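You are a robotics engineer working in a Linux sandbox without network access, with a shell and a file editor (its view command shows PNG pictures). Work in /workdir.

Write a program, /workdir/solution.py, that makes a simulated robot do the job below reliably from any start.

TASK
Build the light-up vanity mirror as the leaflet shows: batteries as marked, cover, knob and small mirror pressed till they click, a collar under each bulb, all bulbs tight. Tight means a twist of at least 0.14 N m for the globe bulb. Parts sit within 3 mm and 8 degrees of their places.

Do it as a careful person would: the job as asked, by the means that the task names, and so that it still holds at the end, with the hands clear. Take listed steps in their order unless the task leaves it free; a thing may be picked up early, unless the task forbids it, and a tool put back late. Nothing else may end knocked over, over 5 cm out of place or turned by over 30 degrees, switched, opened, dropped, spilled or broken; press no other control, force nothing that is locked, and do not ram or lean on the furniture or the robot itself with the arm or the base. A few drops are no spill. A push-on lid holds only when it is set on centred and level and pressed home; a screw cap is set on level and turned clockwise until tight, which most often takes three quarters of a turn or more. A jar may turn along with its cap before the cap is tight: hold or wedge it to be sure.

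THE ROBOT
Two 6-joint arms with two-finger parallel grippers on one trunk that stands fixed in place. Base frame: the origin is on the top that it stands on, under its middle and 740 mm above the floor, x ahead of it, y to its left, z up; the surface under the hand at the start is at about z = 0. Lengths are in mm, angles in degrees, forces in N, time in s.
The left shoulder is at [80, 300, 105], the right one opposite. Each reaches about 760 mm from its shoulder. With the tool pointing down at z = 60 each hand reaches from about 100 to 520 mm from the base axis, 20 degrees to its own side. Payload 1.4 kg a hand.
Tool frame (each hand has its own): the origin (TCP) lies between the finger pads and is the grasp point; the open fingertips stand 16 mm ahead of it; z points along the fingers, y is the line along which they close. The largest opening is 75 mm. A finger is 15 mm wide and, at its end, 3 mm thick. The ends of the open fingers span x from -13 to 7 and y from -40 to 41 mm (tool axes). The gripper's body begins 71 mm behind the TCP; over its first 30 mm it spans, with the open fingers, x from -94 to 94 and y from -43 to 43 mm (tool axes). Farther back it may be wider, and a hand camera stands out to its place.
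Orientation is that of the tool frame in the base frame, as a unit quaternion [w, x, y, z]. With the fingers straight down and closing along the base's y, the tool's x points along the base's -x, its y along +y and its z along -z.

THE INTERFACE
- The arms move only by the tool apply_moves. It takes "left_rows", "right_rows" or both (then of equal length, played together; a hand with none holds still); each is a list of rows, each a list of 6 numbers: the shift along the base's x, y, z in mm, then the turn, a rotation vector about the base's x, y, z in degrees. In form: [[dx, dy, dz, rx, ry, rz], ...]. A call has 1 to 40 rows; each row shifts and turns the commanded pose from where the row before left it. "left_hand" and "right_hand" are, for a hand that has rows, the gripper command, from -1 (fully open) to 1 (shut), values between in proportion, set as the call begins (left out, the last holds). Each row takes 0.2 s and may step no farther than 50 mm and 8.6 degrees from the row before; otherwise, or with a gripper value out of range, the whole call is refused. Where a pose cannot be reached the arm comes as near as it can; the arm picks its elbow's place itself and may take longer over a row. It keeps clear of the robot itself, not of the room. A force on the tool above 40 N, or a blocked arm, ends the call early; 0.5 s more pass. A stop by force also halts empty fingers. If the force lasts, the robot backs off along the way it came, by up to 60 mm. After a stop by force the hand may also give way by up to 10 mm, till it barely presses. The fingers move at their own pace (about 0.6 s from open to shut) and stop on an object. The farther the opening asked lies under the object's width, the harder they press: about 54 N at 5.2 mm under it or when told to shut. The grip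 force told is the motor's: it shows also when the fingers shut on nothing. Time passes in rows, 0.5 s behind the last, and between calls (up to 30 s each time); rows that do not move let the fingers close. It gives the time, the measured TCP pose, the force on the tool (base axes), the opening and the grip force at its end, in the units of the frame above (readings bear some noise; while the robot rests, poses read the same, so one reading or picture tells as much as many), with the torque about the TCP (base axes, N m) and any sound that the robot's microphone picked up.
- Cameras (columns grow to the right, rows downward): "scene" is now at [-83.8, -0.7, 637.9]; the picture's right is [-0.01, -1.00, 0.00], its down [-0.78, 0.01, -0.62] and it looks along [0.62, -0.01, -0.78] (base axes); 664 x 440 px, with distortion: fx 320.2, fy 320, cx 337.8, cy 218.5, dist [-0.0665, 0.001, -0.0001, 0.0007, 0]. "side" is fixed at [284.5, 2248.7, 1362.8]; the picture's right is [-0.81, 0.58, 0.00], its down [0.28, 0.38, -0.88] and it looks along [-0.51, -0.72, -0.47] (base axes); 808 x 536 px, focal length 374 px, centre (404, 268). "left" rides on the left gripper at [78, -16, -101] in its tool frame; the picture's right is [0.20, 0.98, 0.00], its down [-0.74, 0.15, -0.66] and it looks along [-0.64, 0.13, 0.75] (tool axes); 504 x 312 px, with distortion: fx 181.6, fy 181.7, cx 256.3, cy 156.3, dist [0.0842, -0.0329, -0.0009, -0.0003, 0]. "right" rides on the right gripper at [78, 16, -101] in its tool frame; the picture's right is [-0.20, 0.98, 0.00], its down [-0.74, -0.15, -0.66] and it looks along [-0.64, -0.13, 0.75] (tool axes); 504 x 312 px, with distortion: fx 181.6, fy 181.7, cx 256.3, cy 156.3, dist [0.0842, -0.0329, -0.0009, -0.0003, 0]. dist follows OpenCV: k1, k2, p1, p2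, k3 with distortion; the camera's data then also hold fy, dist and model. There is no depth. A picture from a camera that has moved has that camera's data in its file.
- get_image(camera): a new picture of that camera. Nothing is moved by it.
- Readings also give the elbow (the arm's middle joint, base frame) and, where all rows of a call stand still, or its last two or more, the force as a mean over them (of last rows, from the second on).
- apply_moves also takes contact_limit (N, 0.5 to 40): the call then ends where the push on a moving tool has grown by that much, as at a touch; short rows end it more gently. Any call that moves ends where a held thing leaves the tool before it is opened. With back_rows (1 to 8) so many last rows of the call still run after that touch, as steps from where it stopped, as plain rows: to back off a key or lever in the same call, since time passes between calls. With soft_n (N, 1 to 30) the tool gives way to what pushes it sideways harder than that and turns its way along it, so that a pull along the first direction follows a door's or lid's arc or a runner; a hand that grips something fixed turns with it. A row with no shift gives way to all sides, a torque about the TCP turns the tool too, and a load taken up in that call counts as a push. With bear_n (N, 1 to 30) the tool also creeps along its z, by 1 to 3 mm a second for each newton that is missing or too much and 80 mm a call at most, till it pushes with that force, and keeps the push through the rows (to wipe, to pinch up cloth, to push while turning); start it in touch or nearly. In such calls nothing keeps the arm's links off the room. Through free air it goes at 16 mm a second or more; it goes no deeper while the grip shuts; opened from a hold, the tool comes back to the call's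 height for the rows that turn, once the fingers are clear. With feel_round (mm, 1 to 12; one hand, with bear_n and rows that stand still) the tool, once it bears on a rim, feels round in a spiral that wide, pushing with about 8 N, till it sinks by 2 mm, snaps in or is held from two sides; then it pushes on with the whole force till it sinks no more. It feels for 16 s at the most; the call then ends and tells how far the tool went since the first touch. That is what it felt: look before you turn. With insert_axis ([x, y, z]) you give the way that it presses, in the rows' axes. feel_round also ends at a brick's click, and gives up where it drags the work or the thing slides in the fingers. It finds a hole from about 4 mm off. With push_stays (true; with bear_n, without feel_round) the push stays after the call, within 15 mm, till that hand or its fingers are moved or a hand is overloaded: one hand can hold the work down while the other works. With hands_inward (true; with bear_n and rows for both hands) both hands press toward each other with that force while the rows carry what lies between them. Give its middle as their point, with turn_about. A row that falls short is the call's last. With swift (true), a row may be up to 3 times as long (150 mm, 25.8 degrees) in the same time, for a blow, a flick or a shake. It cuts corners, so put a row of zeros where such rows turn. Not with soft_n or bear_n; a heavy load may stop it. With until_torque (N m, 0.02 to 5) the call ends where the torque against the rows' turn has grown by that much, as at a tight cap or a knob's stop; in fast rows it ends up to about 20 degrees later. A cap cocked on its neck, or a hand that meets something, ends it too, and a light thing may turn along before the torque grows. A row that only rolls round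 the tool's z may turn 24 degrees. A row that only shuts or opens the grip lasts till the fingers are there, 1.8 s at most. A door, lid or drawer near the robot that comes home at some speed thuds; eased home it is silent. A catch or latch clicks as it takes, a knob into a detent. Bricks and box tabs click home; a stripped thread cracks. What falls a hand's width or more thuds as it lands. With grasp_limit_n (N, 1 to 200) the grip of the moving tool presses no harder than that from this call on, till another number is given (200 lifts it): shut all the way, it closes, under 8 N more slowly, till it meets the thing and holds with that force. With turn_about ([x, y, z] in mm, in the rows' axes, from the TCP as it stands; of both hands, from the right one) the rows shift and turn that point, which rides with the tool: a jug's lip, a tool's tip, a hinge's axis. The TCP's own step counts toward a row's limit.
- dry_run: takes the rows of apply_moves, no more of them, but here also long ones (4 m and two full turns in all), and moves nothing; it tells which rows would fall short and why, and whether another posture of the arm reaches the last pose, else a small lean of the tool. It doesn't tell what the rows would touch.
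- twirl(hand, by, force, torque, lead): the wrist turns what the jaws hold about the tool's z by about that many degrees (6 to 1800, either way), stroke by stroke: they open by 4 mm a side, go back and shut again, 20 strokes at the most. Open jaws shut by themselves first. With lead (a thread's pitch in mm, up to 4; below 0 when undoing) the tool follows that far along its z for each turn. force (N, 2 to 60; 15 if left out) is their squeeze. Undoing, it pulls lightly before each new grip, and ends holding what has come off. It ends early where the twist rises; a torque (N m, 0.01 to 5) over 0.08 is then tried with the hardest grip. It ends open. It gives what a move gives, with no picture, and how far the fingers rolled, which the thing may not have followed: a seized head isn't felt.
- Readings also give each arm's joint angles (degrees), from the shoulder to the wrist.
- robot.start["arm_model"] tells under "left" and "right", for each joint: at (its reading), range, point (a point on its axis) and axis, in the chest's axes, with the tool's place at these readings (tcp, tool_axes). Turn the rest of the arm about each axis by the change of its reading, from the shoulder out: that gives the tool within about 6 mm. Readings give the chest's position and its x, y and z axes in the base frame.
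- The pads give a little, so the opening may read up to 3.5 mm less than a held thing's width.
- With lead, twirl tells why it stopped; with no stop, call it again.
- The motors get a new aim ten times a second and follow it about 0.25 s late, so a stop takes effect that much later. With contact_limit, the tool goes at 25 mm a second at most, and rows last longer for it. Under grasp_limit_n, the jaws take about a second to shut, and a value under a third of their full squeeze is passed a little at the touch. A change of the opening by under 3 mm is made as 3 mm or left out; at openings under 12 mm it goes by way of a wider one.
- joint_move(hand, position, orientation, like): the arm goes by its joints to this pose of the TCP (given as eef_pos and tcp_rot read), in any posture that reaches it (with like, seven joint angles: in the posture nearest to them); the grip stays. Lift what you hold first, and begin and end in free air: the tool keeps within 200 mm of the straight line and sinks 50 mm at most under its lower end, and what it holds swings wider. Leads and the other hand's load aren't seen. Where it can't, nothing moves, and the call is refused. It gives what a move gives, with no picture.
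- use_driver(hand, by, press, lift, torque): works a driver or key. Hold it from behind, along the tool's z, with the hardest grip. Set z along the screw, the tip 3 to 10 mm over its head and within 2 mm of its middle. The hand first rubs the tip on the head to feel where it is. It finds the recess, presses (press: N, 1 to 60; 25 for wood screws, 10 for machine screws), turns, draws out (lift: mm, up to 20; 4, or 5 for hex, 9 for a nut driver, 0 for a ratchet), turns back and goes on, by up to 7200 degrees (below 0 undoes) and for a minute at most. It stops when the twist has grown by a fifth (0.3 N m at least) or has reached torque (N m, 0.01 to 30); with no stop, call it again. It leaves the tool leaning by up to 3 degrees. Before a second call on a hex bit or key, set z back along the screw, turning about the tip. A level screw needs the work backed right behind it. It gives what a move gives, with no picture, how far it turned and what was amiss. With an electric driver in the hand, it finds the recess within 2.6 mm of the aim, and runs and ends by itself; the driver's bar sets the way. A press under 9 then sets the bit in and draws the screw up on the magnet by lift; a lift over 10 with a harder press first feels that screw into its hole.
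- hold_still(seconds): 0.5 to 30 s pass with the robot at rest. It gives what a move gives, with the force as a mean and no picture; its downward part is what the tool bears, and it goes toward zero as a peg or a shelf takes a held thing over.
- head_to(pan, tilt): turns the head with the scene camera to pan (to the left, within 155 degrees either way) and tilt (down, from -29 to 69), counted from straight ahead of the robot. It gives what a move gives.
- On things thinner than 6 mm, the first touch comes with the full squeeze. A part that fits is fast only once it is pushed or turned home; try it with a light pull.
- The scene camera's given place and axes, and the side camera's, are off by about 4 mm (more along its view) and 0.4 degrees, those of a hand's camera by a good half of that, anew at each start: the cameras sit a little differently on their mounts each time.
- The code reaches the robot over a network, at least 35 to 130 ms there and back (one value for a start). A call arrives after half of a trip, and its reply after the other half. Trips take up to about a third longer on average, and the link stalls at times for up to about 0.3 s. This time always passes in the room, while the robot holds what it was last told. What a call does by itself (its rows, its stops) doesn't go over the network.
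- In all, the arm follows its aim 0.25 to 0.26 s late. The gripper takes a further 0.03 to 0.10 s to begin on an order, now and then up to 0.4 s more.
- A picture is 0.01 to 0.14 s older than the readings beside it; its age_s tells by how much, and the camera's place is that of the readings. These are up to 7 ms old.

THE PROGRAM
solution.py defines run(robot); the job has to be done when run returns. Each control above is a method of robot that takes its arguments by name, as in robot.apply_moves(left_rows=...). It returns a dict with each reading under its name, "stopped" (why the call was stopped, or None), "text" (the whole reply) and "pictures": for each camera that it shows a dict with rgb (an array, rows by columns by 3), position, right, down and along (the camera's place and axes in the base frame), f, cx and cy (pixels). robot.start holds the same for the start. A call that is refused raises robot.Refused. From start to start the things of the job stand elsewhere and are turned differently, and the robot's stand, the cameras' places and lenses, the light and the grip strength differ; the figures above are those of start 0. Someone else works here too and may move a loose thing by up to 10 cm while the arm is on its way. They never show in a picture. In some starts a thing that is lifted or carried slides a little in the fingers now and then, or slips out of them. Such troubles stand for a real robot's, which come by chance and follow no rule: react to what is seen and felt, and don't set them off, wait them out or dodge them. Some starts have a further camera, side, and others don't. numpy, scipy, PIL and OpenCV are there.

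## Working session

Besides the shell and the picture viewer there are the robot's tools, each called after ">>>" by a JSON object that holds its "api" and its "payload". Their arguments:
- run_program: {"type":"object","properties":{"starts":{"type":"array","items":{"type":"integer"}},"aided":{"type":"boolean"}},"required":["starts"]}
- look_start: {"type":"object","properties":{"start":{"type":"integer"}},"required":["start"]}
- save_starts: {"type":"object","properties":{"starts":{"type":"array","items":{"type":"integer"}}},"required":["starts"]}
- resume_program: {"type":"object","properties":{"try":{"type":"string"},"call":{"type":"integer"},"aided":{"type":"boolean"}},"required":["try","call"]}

Start 0 reads:
clock: 0.0
left_eef_pos: [396.5, 294.9, 123.6]
left_tcp_rot: [-0.007, 0.0, 1.0, -0.005]
left_ft_force: [0.4, 0.2, -0.9]
left_wrist_torque: [0.0, -0.01, 0.02]
left_opening: 75.0
left_grasp_force: 0.0
left_joint angles: [0.5, 25.2, 0.0, 74.2, 81.5, 89.4, 0.5]
left_elbow: [191.9, 298.9, 344.1]
right_eef_pos: [396.2, -295.3, 128.3]
right_tcp_rot: [-0.014, 0.002, 1.0, 0.004]
right_ft_force: [0.7, 0.2, 0.0]
right_wrist_torque: [-0.01, 0.04, -0.01]
right_opening: 75.0
right_grasp_force: 0.1
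right_joint angles: [0.5, 26.0, 0.0, 72.0, 83.5, 89.5, 0.7]
right_elbow: [196.0, -298.8, 342.0]
chest position: [-0.1, 0.1, 105.0]
chest axes: [[1.0, 0.0, 0.0], [0.0, 1.0, 0.0], [0.0, 0.0, 1.0]]
head pan, tilt: [-0.5, 51.6]
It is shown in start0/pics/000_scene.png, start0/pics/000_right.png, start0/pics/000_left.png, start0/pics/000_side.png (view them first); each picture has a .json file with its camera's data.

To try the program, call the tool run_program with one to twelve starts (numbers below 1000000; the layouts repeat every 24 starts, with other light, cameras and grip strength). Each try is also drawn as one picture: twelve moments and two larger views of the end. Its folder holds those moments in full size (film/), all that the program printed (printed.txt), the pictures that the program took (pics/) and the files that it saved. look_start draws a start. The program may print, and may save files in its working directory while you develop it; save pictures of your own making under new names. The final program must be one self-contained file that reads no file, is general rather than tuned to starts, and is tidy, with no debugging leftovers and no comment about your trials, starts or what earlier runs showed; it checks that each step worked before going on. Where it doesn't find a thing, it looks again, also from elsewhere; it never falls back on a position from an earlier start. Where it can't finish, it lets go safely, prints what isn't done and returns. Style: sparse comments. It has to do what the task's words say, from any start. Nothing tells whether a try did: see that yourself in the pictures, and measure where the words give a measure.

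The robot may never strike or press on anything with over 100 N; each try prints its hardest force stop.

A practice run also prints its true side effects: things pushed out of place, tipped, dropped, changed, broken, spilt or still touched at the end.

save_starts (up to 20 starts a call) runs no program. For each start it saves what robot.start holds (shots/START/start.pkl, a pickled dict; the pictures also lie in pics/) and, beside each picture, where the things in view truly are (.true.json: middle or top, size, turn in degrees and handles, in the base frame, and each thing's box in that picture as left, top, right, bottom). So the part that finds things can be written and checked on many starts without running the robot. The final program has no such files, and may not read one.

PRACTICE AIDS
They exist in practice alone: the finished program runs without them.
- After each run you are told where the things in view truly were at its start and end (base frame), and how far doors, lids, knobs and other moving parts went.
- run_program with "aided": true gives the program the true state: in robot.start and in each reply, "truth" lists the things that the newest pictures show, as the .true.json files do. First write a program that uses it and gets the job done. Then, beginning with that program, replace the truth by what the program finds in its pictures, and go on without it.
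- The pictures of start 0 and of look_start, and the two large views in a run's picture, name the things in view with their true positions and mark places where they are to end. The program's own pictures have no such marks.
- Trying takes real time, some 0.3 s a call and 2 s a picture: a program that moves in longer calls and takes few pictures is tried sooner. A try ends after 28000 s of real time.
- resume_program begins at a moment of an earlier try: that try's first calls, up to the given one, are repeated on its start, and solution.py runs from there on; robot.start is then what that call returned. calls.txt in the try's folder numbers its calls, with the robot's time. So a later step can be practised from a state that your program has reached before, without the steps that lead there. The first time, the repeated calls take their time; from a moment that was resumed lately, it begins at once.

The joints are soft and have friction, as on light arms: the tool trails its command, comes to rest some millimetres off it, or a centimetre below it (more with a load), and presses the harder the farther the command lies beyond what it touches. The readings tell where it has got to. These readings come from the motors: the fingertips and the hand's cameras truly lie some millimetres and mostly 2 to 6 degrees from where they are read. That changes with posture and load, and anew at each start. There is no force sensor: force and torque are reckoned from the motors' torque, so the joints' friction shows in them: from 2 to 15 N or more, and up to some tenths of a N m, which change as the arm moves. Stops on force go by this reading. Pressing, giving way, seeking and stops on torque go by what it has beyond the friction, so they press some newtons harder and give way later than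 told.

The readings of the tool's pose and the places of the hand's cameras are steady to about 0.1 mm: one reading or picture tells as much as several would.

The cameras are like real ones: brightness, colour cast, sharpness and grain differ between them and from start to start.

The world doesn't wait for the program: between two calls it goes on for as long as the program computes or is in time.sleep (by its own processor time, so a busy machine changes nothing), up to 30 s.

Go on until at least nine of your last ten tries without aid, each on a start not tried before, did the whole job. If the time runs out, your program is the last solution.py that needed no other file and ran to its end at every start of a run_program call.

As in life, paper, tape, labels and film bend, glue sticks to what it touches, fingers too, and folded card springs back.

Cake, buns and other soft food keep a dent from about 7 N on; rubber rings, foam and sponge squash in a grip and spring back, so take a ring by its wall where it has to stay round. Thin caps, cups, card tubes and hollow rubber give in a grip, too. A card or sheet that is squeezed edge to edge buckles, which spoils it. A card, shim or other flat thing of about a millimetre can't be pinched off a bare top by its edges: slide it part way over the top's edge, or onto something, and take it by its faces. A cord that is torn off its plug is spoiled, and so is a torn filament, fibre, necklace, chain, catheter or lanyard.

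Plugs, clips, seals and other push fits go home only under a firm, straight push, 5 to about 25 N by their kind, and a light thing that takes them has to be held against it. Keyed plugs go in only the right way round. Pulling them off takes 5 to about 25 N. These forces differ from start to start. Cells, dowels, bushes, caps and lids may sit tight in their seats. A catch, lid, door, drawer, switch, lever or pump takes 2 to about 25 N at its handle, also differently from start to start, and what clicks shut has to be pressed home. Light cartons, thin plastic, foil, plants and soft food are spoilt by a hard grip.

```bash
cd /workdir; ls -laR . | head -100; nproc; free -g; python3 -c "import sys,cv2,numpy,scipy;print(sys.version,cv2.__version__,numpy.__version__,scipy.__version__)"
```

```text
.:
total 16
drwxr-xr-x  4 agent agent 4096 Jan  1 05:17 .
drwxr-xr-x 22 root  root  4096 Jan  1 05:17 ..
drwxr-xr-x  2 agent agent 4096 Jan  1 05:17 pics
drwxr-xr-x  3 agent agent 4096 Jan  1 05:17 start0

./pics:
total 8
drwxr-xr-x 2 agent agent 4096 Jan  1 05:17 .
drwxr-xr-x 4 agent agent 4096 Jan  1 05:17 ..

./start0:
total 12
drwxr-xr-x 3 agent agent 4096 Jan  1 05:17 .
drwxr-xr-x 4 agent agent 4096 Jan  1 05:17 ..
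drwxr-xr-x 2 agent agent 4096 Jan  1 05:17 pics

./start0/pics:
total 1520
drwxr-xr-x 2 agent agent   4096 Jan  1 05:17 .
drwxr-xr-x 3 agent agent   4096 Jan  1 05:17 ..
-rw-r--r-- 1 agent agent    275 Jan  1  1970 000_left.json
-rw-r--r-- 1 agent agent 200293 Jan  1  1970 000_left.png
-rw-r--r-- 1 agent agent    277 Jan  1  1970 000_right.json
-rw-r--r-- 1 agent agent 208353 Jan  1  1970 000_right.png
-rw-r--r-- 1 agent agent    269 Jan  1  1970 000_scene.json
-rw-r--r-- 1 agent agent 470549 Jan  1  1970 000_scene.png
-rw-r--r-- 1 agent agent    195 Jan  1  1970 000_side.json
-rw-r--r-- 1 agent agent 647850 Jan  1  1970 000_side.png
2
               total        used        free      shared  buff/cache   available
Mem:               3           0           3           0           0           3
Swap:              0           0           0
3.13.15 (main, Aug  5 2026, 12:25:43) [GCC 15.3.0] 4.12.0 2.3.5 1.16.1
```

View /workdir/start0/pics/000_scene.png

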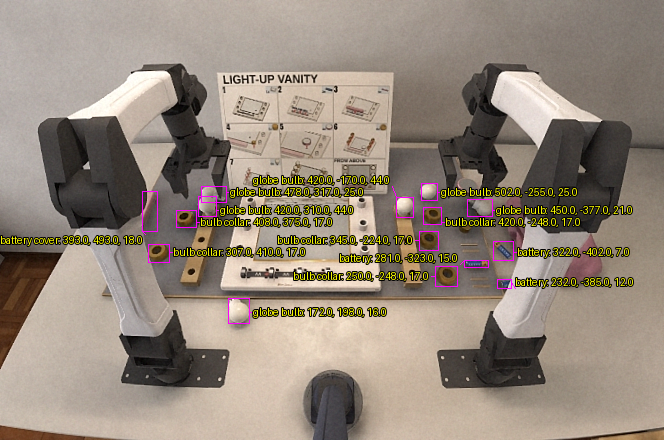

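View /workdir/start0/pics/000_right.png

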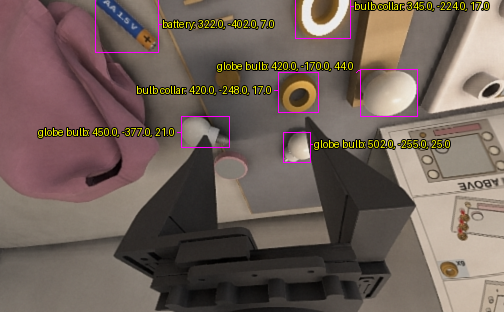

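View /workdir/start0/pics/000_left.png

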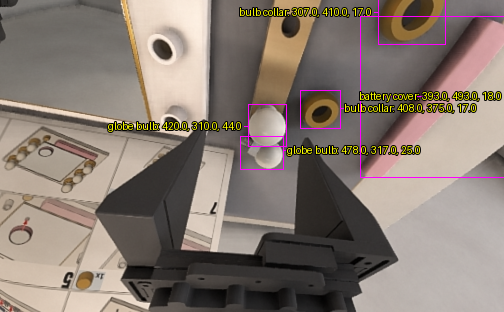

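View /workdir/start0/pics/000_side.png

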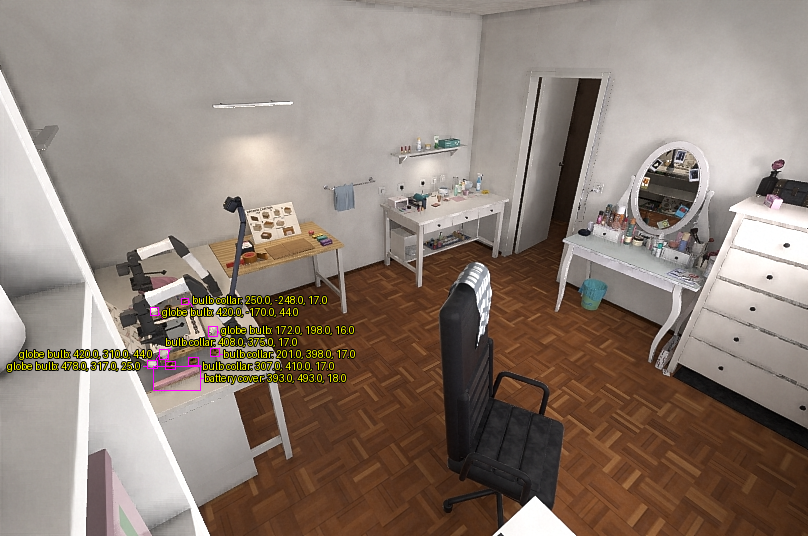

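>>> {"api": "save_starts", "payload": {"starts": [0,1,2,3,4,5,6,7,8,9,10,11]}}

```text
shots/0: start.pkl, pics/000_scene.true.json, pics/000_right.true.json, pics/000_left.true.json, pics/000_side.true.json
shots/1: start.pkl, pics/000_scene.true.json, pics/000_right.true.json, pics/000_left.true.json, pics/000_side.true.json
shots/2: start.pkl, pics/000_scene.true.json, pics/000_right.true.json, pics/000_left.true.json
shots/3: start.pkl, pics/000_scene.true.json, pics/000_right.true.json, pics/000_left.true.json
shots/4: start.pkl, pics/000_scene.true.json, pics/000_right.true.json, pics/000_left.true.json, pics/000_side.true.json
shots/5: start.pkl, pics/000_scene.true.json, pics/000_right.true.json, pics/000_left.true.json
shots/6: start.pkl, pics/000_scene.true.json, pics/000_right.true.json, pics/000_left.true.json, pics/000_side.true.json
shots/7: start.pkl, pics/000_scene.true.json, pics/000_right.true.json, pics/000_left.true.json, pics/000_side.true.json
shots/8: start.pkl, pics/000_scene.true.json, pics/000_right.true.json, pics/000_left.true.json, pics/000_side.true.json
shots/9: start.pkl, pics/000_scene.true.json, pics/000_right.true.json, pics/000_left.true.json, pics/000_side.true.json
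shots/10: start.pkl, pics/000_scene.true.json, pics/000_right.true.json, pics/000_left.true.json, pics/000_side.true.json
shots/11: start.pkl, pics/000_scene.true.json, pics/000_right.true.json, pics/000_left.true.json, pics/000_side.true.json
```

```bash
cd /workdir; cat start0/pics/*.json; ls -R shots | head -50
```

```text
{"position": [320.0, 279.8, 224.9], "right": [-0.2045, 0.9788, -0.0075], "down": [0.7481, 0.1613, 0.6437], "along": [0.6313, 0.126, -0.7652], "f": 181.6, "cx": 256.3, "cy": 156.3, "fy": 181.7, "dist": [0.0842, -0.0329, -0.0009, -0.0003, 0], "model": "radial", "age_s": 0.114}{"position": [322.2, -280.1, 231.3], "right": [0.2057, 0.9786, 0.0015], "down": [0.7569, -0.1601, 0.6336], "along": [0.6203, -0.1292, -0.7736], "f": 181.6, "cx": 256.3, "cy": 156.3, "fy": 181.7, "dist": [0.0842, -0.0329, -0.0009, -0.0003, 0], "model": "radial", "age_s": 0.118}{"position": [-83.8, -0.7, 637.9], "right": [-0.0091, -1.0, 0.0], "down": [-0.7842, 0.0071, -0.6205], "along": [0.6205, -0.0056, -0.7842], "f": 320.2, "cx": 337.8, "cy": 218.5, "fy": 320.0, "dist": [-0.0665, 0.001, -0.0001, 0.0007, 0], "model": "radial", "age_s": 0.09}{"position": [284.5, 2248.7, 1362.8], "right": [-0.812, 0.5836, 0.0], "down": [0.2764, 0.3846, -0.8807], "along": [-0.514, -0.7152, -0.4736], "f": 373.9, "cx": 404.0, "cy": 268.0, "age_s": 0.113}shots:
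0
1
10
11
2
3
4
5
6
7
8
9

shots/0:
pics
start.pkl

shots/0/pics:
000_left.json
000_left.png
000_left.true.json
000_right.json
000_right.png
000_right.true.json
000_scene.json
000_scene.png
000_scene.true.json
000_side.json
000_side.png
000_side.true.json

shots/1:
pics
start.pkl

shots/1/pics:
000_left.json
000_left.png
000_left.true.json
000_right.json
000_right.png
000_right.true.json
000_scene.json
000_scene.png
000_scene.true.json
000_side.json
000_side.png
000_side.true.json
```

>>> {"api": "save_starts", "payload": {"starts": [12,13,14,15,16,17,18,19,20,21,22,23]}}

```text
shots/12: start.pkl, pics/000_scene.true.json, pics/000_right.true.json, pics/000_left.true.json, pics/000_side.true.json
shots/13: start.pkl, pics/000_scene.true.json, pics/000_right.true.json, pics/000_left.true.json
shots/14: start.pkl, pics/000_scene.true.json, pics/000_right.true.json, pics/000_left.true.json, pics/000_side.true.json
shots/15: start.pkl, pics/000_scene.true.json, pics/000_right.true.json, pics/000_left.true.json, pics/000_side.true.json
shots/16: start.pkl, pics/000_scene.true.json, pics/000_right.true.json, pics/000_left.true.json, pics/000_side.true.json
shots/17: start.pkl, pics/000_scene.true.json, pics/000_right.true.json, pics/000_left.true.json, pics/000_side.true.json
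shots/18: start.pkl, pics/000_scene.true.json, pics/000_right.true.json, pics/000_left.true.json
shots/19: start.pkl, pics/000_scene.true.json, pics/000_right.true.json, pics/000_left.true.json, pics/000_side.true.json
shots/20: start.pkl, pics/000_scene.true.json, pics/000_right.true.json, pics/000_left.true.json, pics/000_side.true.json
shots/21: start.pkl, pics/000_scene.true.json, pics/000_right.true.json, pics/000_left.true.json, pics/000_side.true.json
shots/22: start.pkl, pics/000_scene.true.json, pics/000_right.true.json, pics/000_left.true.json, pics/000_side.true.json
shots/23: start.pkl, pics/000_scene.true.json, pics/000_right.true.json, pics/000_left.true.json
```

```bash
cd /workdir; cat shots/0/pics/000_scene.true.json; echo; cat shots/0/pics/000_right.true.json; echo; python3 -c "
import pickle
d=pickle.load(open('shots/0/start.pkl','rb'))
for k,v in d.items():
    if k=='pictures':
        for c,p in v.items(): print(c,{a:(b if a!='rgb' else b.shape) for a,b in p.items()})
    else: print(k,':',v)
"
```

```text
{"time_s": 0.0, "things": [{"name": "bulb collar", "centre": [201.0, 398.0, 17.0], "size": [44.0, 44.0, 18.0], "yaw": 180.0, "tilt": 0, "foot_top_z": [8.0, 26.0]}, {"name": "bulb collar", "centre": [307.0, 410.0, 17.0], "size": [44.0, 44.0, 18.0], "yaw": -89.0, "tilt": 0, "foot_top_z": [8.0, 26.0], "box": [148, 244, 169, 262]}, {"name": "bulb collar", "centre": [408.0, 375.0, 17.0], "size": [44.0, 44.0, 18.0], "yaw": -135.0, "tilt": 0, "foot_top_z": [8.0, 26.0], "box": [176, 210, 196, 227]}, {"name": "bulb collar", "centre": [250.0, -248.0, 17.0], "size": [44.0, 44.0, 18.0], "yaw": -90.0, "tilt": 0, "foot_top_z": [8.0, 26.0], "box": [435, 266, 457, 286]}, {"name": "bulb collar", "centre": [345.0, -224.0, 17.0], "size": [44.0, 44.0, 18.0], "yaw":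 -96.0, "tilt": 0, "foot_top_z": [8.0, 26.0], "box": [419, 231, 438, 250]}, {"name": "bulb collar", "centre": [420.0, -248.0, 17.0], "size": [44.0, 44.0, 18.0], "yaw": -90.0, "tilt": 0, "foot_top_z": [8.0, 26.0], "box": [423, 207, 441, 224]}, {"name": "globe bulb", "centre": [172.0, 198.0, 16.0], "size": [40.0, 40.0, 66.0], "yaw": -32.0, "tilt": 74, "foot_top_z": [-19.0, 52.0], "box": [228, 298, 249, 323]}, {"name": "globe bulb", "centre": [478.0, 317.0, 25.0], "size": [40.0, 40.0, 66.0], "yaw": -104.0, "tilt": 74, "foot_top_z": [-4.0, 53.0], "box": [201, 186, 226, 202]}, {"name": "globe bulb", "centre": [420.0, 310.0, 44.0], "size": [40.0, 40.0, 66.0], "yaw": -90.0, "tilt": 0, "foot_top_z": [11.0, 77.0], "box": [198, 196, 216, 216]}, {"name": "globe bulb", "centre": [450.0, -377.0, 21.0], "size": [40.0, 40.0, 66.0], "yaw": -100.0, "tilt": 93, "foot_top_z": [-1.0, 43.0], "box": [467, 199, 492, 216]}, {"name": "globe bulb", "centre": [502.0, -255.0, 25.0], "size": [40.0, 40.0, 66.0], "yaw": -39.0, "tilt": 74, "foot_top_z": [-4.0, 53.0], "box": [421, 183, 437, 200]}, {"name": "globe bulb", "centre": [420.0, -170.0, 44.0], "size": [40.0, 40.0, 66.0], "yaw": -90.0, "tilt": 0, "foot_top_z": [11.0, 77.0], "box": [396, 197, 413, 217]}, {"name": "battery", "centre": [232.0, -385.0, 12.0], "size": [50.0, 14.0, 14.0], "yaw": -77.0, "tilt": 12, "foot_top_z": [0.0, 24.0], "box": [497, 279, 511, 288]}, {"name": "battery", "centre": [281.0, -323.0, 15.0], "size": [50.0, 14.0, 14.0], "yaw": -90.0, "tilt": 0, "foot_top_z": [8.0, 22.0], "box": [464, 260, 488, 267]}, {"name": "battery", "centre": [322.0, -402.0, 7.0], "size": [50.0, 14.0, 14.0], "yaw": 29.0, "tilt": 0, "foot_top_z": [0.0, 14.0], "box": [493, 241, 513, 260]}, {"name": "battery cover", "centre": [393.0, 493.0, 18.0], "size":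 [197.0, 30.0, 20.0], "yaw": 3.0, "tilt": 0, "foot_top_z": [8.0, 28.0], "box": [142, 191, 157, 231]}]}
{"time_s": 0.0, "things": [{"name": "bulb collar", "centre": [201.0, 398.0, 17.0], "size": [44.0, 44.0, 18.0], "yaw": 180.0, "tilt": 0, "foot_top_z": [8.0, 26.0]}, {"name": "bulb collar", "centre": [307.0, 410.0, 17.0], "size": [44.0, 44.0, 18.0], "yaw": -89.0, "tilt": 0, "foot_top_z": [8.0, 26.0]}, {"name": "bulb collar", "centre": [408.0, 375.0, 17.0], "size": [44.0, 44.0, 18.0], "yaw": -135.0, "tilt": 0, "foot_top_z": [8.0, 26.0]}, {"name": "bulb collar", "centre": [250.0, -248.0, 17.0], "size": [44.0, 44.0, 18.0], "yaw": -90.0, "tilt": 0, "foot_top_z": [8.0, 26.0]}, {"name": "bulb collar", "centre": [345.0, -224.0, 17.0], "size": [44.0, 44.0, 18.0], "yaw": -96.0, "tilt": 0, "foot_top_z": [8.0, 26.0], "box": [295, -25, 350, 38]}, {"name": "bulb collar", "centre": [420.0, -248.0, 17.0], "size": [44.0, 44.0, 18.0], "yaw": -90.0, "tilt": 0, "foot_top_z": [8.0, 26.0], "box": [278, 72, 318, 112]}, {"name": "globe bulb", "centre": [172.0, 198.0, 16.0], "size": [40.0, 40.0, 66.0], "yaw": -32.0, "tilt": 74, "foot_top_z": [-19.0, 52.0]}, {"name": "globe bulb", "centre": [478.0, 317.0, 25.0], "size": [40.0, 40.0, 66.0], "yaw": -104.0, "tilt": 74, "foot_top_z": [-4.0, 53.0]}, {"name": "globe bulb", "centre": [420.0, 310.0, 44.0], "size": [40.0, 40.0, 66.0], "yaw": -90.0, "tilt": 0, "foot_top_z": [11.0, 77.0]}, {"name": "globe bulb", "centre": [450.0, -377.0, 21.0], "size": [40.0, 40.0, 66.0], "yaw": -100.0, "tilt": 93, "foot_top_z": [-1.0, 43.0], "box": [181, 116, 229, 147]}, {"name": "globe bulb", "centre": [502.0, -255.0, 25.0], "size": [40.0, 40.0, 66.0], "yaw": -39.0, "tilt": 74, "foot_top_z": [-4.0, 53.0], "box": [283, 132, 310, 162]}, {"name": "globe bulb", "centre": [420.0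, -170.0, 44.0], "size": [40.0, 40.0, 66.0], "yaw": -90.0, "tilt": 0, "foot_top_z": [11.0, 77.0], "box": [360, 69, 417, 116]}, {"name": "battery", "centre": [232.0, -385.0, 12.0], "size": [50.0, 14.0, 14.0], "yaw": -77.0, "tilt": 12, "foot_top_z": [0.0, 24.0]}, {"name": "battery", "centre": [281.0, -323.0, 15.0], "size": [50.0, 14.0, 14.0], "yaw": -90.0, "tilt": 0, "foot_top_z": [8.0, 22.0]}, {"name": "battery", "centre": [322.0, -402.0, 7.0], "size": [50.0, 14.0, 14.0], "yaw": 29.0, "tilt": 0, "foot_top_z": [0.0, 14.0], "box": [95, -8, 158, 52]}, {"name": "battery cover", "centre": [393.0, 493.0, 18.0], "size": [197.0, 30.0, 20.0], "yaw": 3.0, "tilt": 0, "foot_top_z": [8.0, 28.0]}]}
stopped : None
text : clock: 0.0
left_eef_pos: [396.5, 294.9, 123.6]
left_tcp_rot: [-0.007, 0.0, 1.0, -0.005]
left_ft_force: [0.4, 0.2, -0.9]
left_wrist_torque: [0.0, -0.01, 0.02]
left_opening: 75.0
left_grasp_force: 0.0
left_joint angles: [0.5, 25.2, 0.0, 74.2, 81.5, 89.4, 0.5]
left_elbow: [191.9, 298.9, 344.1]
right_eef_pos: [396.2, -295.3, 128.3]
right_tcp_rot: [-0.014, 0.002, 1.0, 0.004]
right_ft_force: [0.7, 0.2, 0.0]
right_wrist_torque: [-0.01, 0.04, -0.01]
right_opening: 75.0
right_grasp_force: 0.1
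right_joint angles: [0.5, 26.0, 0.0, 72.0, 83.5, 89.5, 0.7]
right_elbow: [196.0, -298.8, 342.0]
chest position: [-0.1, 0.1, 105.0]
chest axes: [[1.0, 0.0, 0.0], [0.0, 1.0, 0.0], [0.0, 0.0, 1.0]]
head pan, tilt: [-0.5, 51.6]
clock : 0.0
left_eef_pos : [396.5, 294.9, 123.6]
left_tcp_rot : [-0.007, 0.0, 1.0, -0.005]
left_ft_force : [0.4, 0.2, -0.9]
left_wrist_torque : [0.0, -0.01, 0.02]
left_opening : 75.0
left_grasp_force : 0.0
left_joint angles : [0.5, 25.2, 0.0, 74.2, 81.5, 89.4, 0.5]
left_elbow : [191.9, 298.9, 344.1]
right_eef_pos : [396.2, -295.3, 128.3]
right_tcp_rot : [-0.014, 0.002, 1.0, 0.004]
right_ft_force : [0.7, 0.2, 0.0]
right_wrist_torque : [-0.01, 0.04, -0.01]
right_opening : 75.0
right_grasp_force : 0.1
right_joint angles : [0.5, 26.0, 0.0, 72.0, 83.5, 89.5, 0.7]
right_elbow : [196.0, -298.8, 342.0]
chest position : [-0.1, 0.1, 105.0]
chest axes : [[1.0, 0.0, 0.0], [0.0, 1.0, 0.0], [0.0, 0.0, 1.0]]
head pan, tilt : [-0.5, 51.6]
scene {'position': array([-83.8,  -0.7, 637.9]), 'right': array([-0.0091, -1.    ,  0.    ]), 'down': array([-0.7842,  0.0071, -0.6205]), 'along': array([ 0.6205, -0.0056, -0.7842]), 'f': 320.2, 'cx': 337.8, 'cy': 218.5, 'fy': 320.0, 'dist': array([-0.0665,  0.001 , -0.0001,  0.0007,  0.    ]), 'model': 'radial', 'age_s': 0.09, 'rgb': (440, 664, 3)}
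right {'position': array([ 322.2, -280.1,  231.3]), 'right': array([0.2057, 0.9786, 0.0015]), 'down': array([ 0.7569, -0.1601,  0.6336]), 'along': array([ 0.6203, -0.1292, -0.7736]), 'f': 181.6, 'cx': 256.3, 'cy': 156.3, 'fy': 181.7, 'dist': array([ 0.0842, -0.0329, -0.0009, -0.0003,  0.    ]), 'model': 'radial', 'age_s': 0.118, 'rgb': (312, 504, 3)}
left {'position': array([320. , 279.8, 224.9]), 'right': array([-0.2045,  0.9788, -0.0075]), 'down': array([0.7481, 0.1613, 0.6437]), 'along': array([ 0.6313,  0.126 , -0.7652]), 'f': 181.6, 'cx': 256.3, 'cy': 156.3, 'fy': 181.7, 'dist': array([ 0.0842, -0.0329, -0.0009, -0.0003,  0.    ]), 'model': 'radial', 'age_s': 0.114, 'rgb': (312, 504, 3)}
side {'position': array([ 284.5, 2248.7, 1362.8]), 'right': array([-0.812 ,  0.5836,  0.    ]), 'down': array([ 0.2764,  0.3846, -0.8807]), 'along': array([-0.514 , -0.7152, -0.4736]), 'f': 373.9, 'cx': 404.0, 'cy': 268.0, 'age_s': 0.113, 'rgb': (536, 808, 3)}
arm_model : {'left': {'at': [0.51, 25.2, 0.0, 74.15, 81.45, 89.39, 0.54], 'range': [[-148.0, 173.0], [-88.0, 118.0], [0.0, 0.0], [2.0, 175.0], [-88.0, 88.0], [2.0, 178.0], [-118.0, 118.0]], 'point': [[60.0, 300.0, -40.9], [80.0, 299.8, 0.0], [80.0, 299.8, 0.0], [192.4, 298.8, 238.9], [443.9, 296.5, 258.3], [482.3, 296.2, 183.8], [442.3, 296.2, 149.0]], 'axis': [[0.0, 0.0, -1.0], [0.0089, 1.0, 0.0], [0.0, 0.0, 0.0], [0.0089, 1.0, 0.0], [0.0089, 1.0, 0.0], [0.9999, -0.0089, -0.0139], [0.014, 0.0105, 0.9998]], 'slides': [False, False, False, False, False, False, False], 'tcp': [396.5, 294.8, 18.7], 'tool_axes': [[-0.9999, -0.0005, 0.014], [-0.0006, 0.9999, -0.0105], [-0.014, -0.0105, -0.9998]]}, 'right': {'at': [0.46, 26.04, 0.0, 72.04, 83.55, 89.53, 0.66], 'range': [[-148.0, 173.0], [-88.0, 118.0], [0.0, 0.0], [2.0, 175.0], [-88.0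, 88.0], [2.0, 178.0], [-118.0, 118.0]], 'point': [[60.0, -300.0, -40.9], [80.0, -299.8, 0.0], [80.0, -299.8, 0.0], [195.9, -298.9, 237.2], [446.9, -296.9, 262.2], [484.3, -296.6, 187.1], [443.8, -296.7, 153.0]], 'axis': [[0.0, 0.0, 1.0], [-0.0079, 1.0, 0.0], [0.0, 0.0, 0.0], [-0.0079, 1.0, 0.0], [-0.0079, 1.0, 0.0], [-0.9996, -0.0079, 0.0283], [-0.0284, 0.008, -0.9996]], 'slides': [False, False, False, False, False, False, False], 'tcp': [396.1, -295.5, 23.3], 'tool_axes': [[-0.9996, 0.0037, 0.0284], [0.0039, 1.0, 0.0079], [-0.0284, 0.008, -0.9996]]}}
```

```bash
cd /workdir; mkdir -p v; python3 -c "
from PIL import Image
import numpy as np
for g in range(4):
    W=Image.new('RGB',(664*2,440*3))
    for i in range(6):
        im=Image.open(f'shots/{g*6+i}/pics/000_scene.png'); 
        W.paste(im,((i%2)*664,(i//2)*440))
    W.save(f'v/m{g}.png')
im=Image.open('shots/0/pics/000_scene.png').crop((100,60,580,330)).resize((1920,1080),Image.LANCZOS); im.save('v/s0.png')
"
```

```text
(no output)
```

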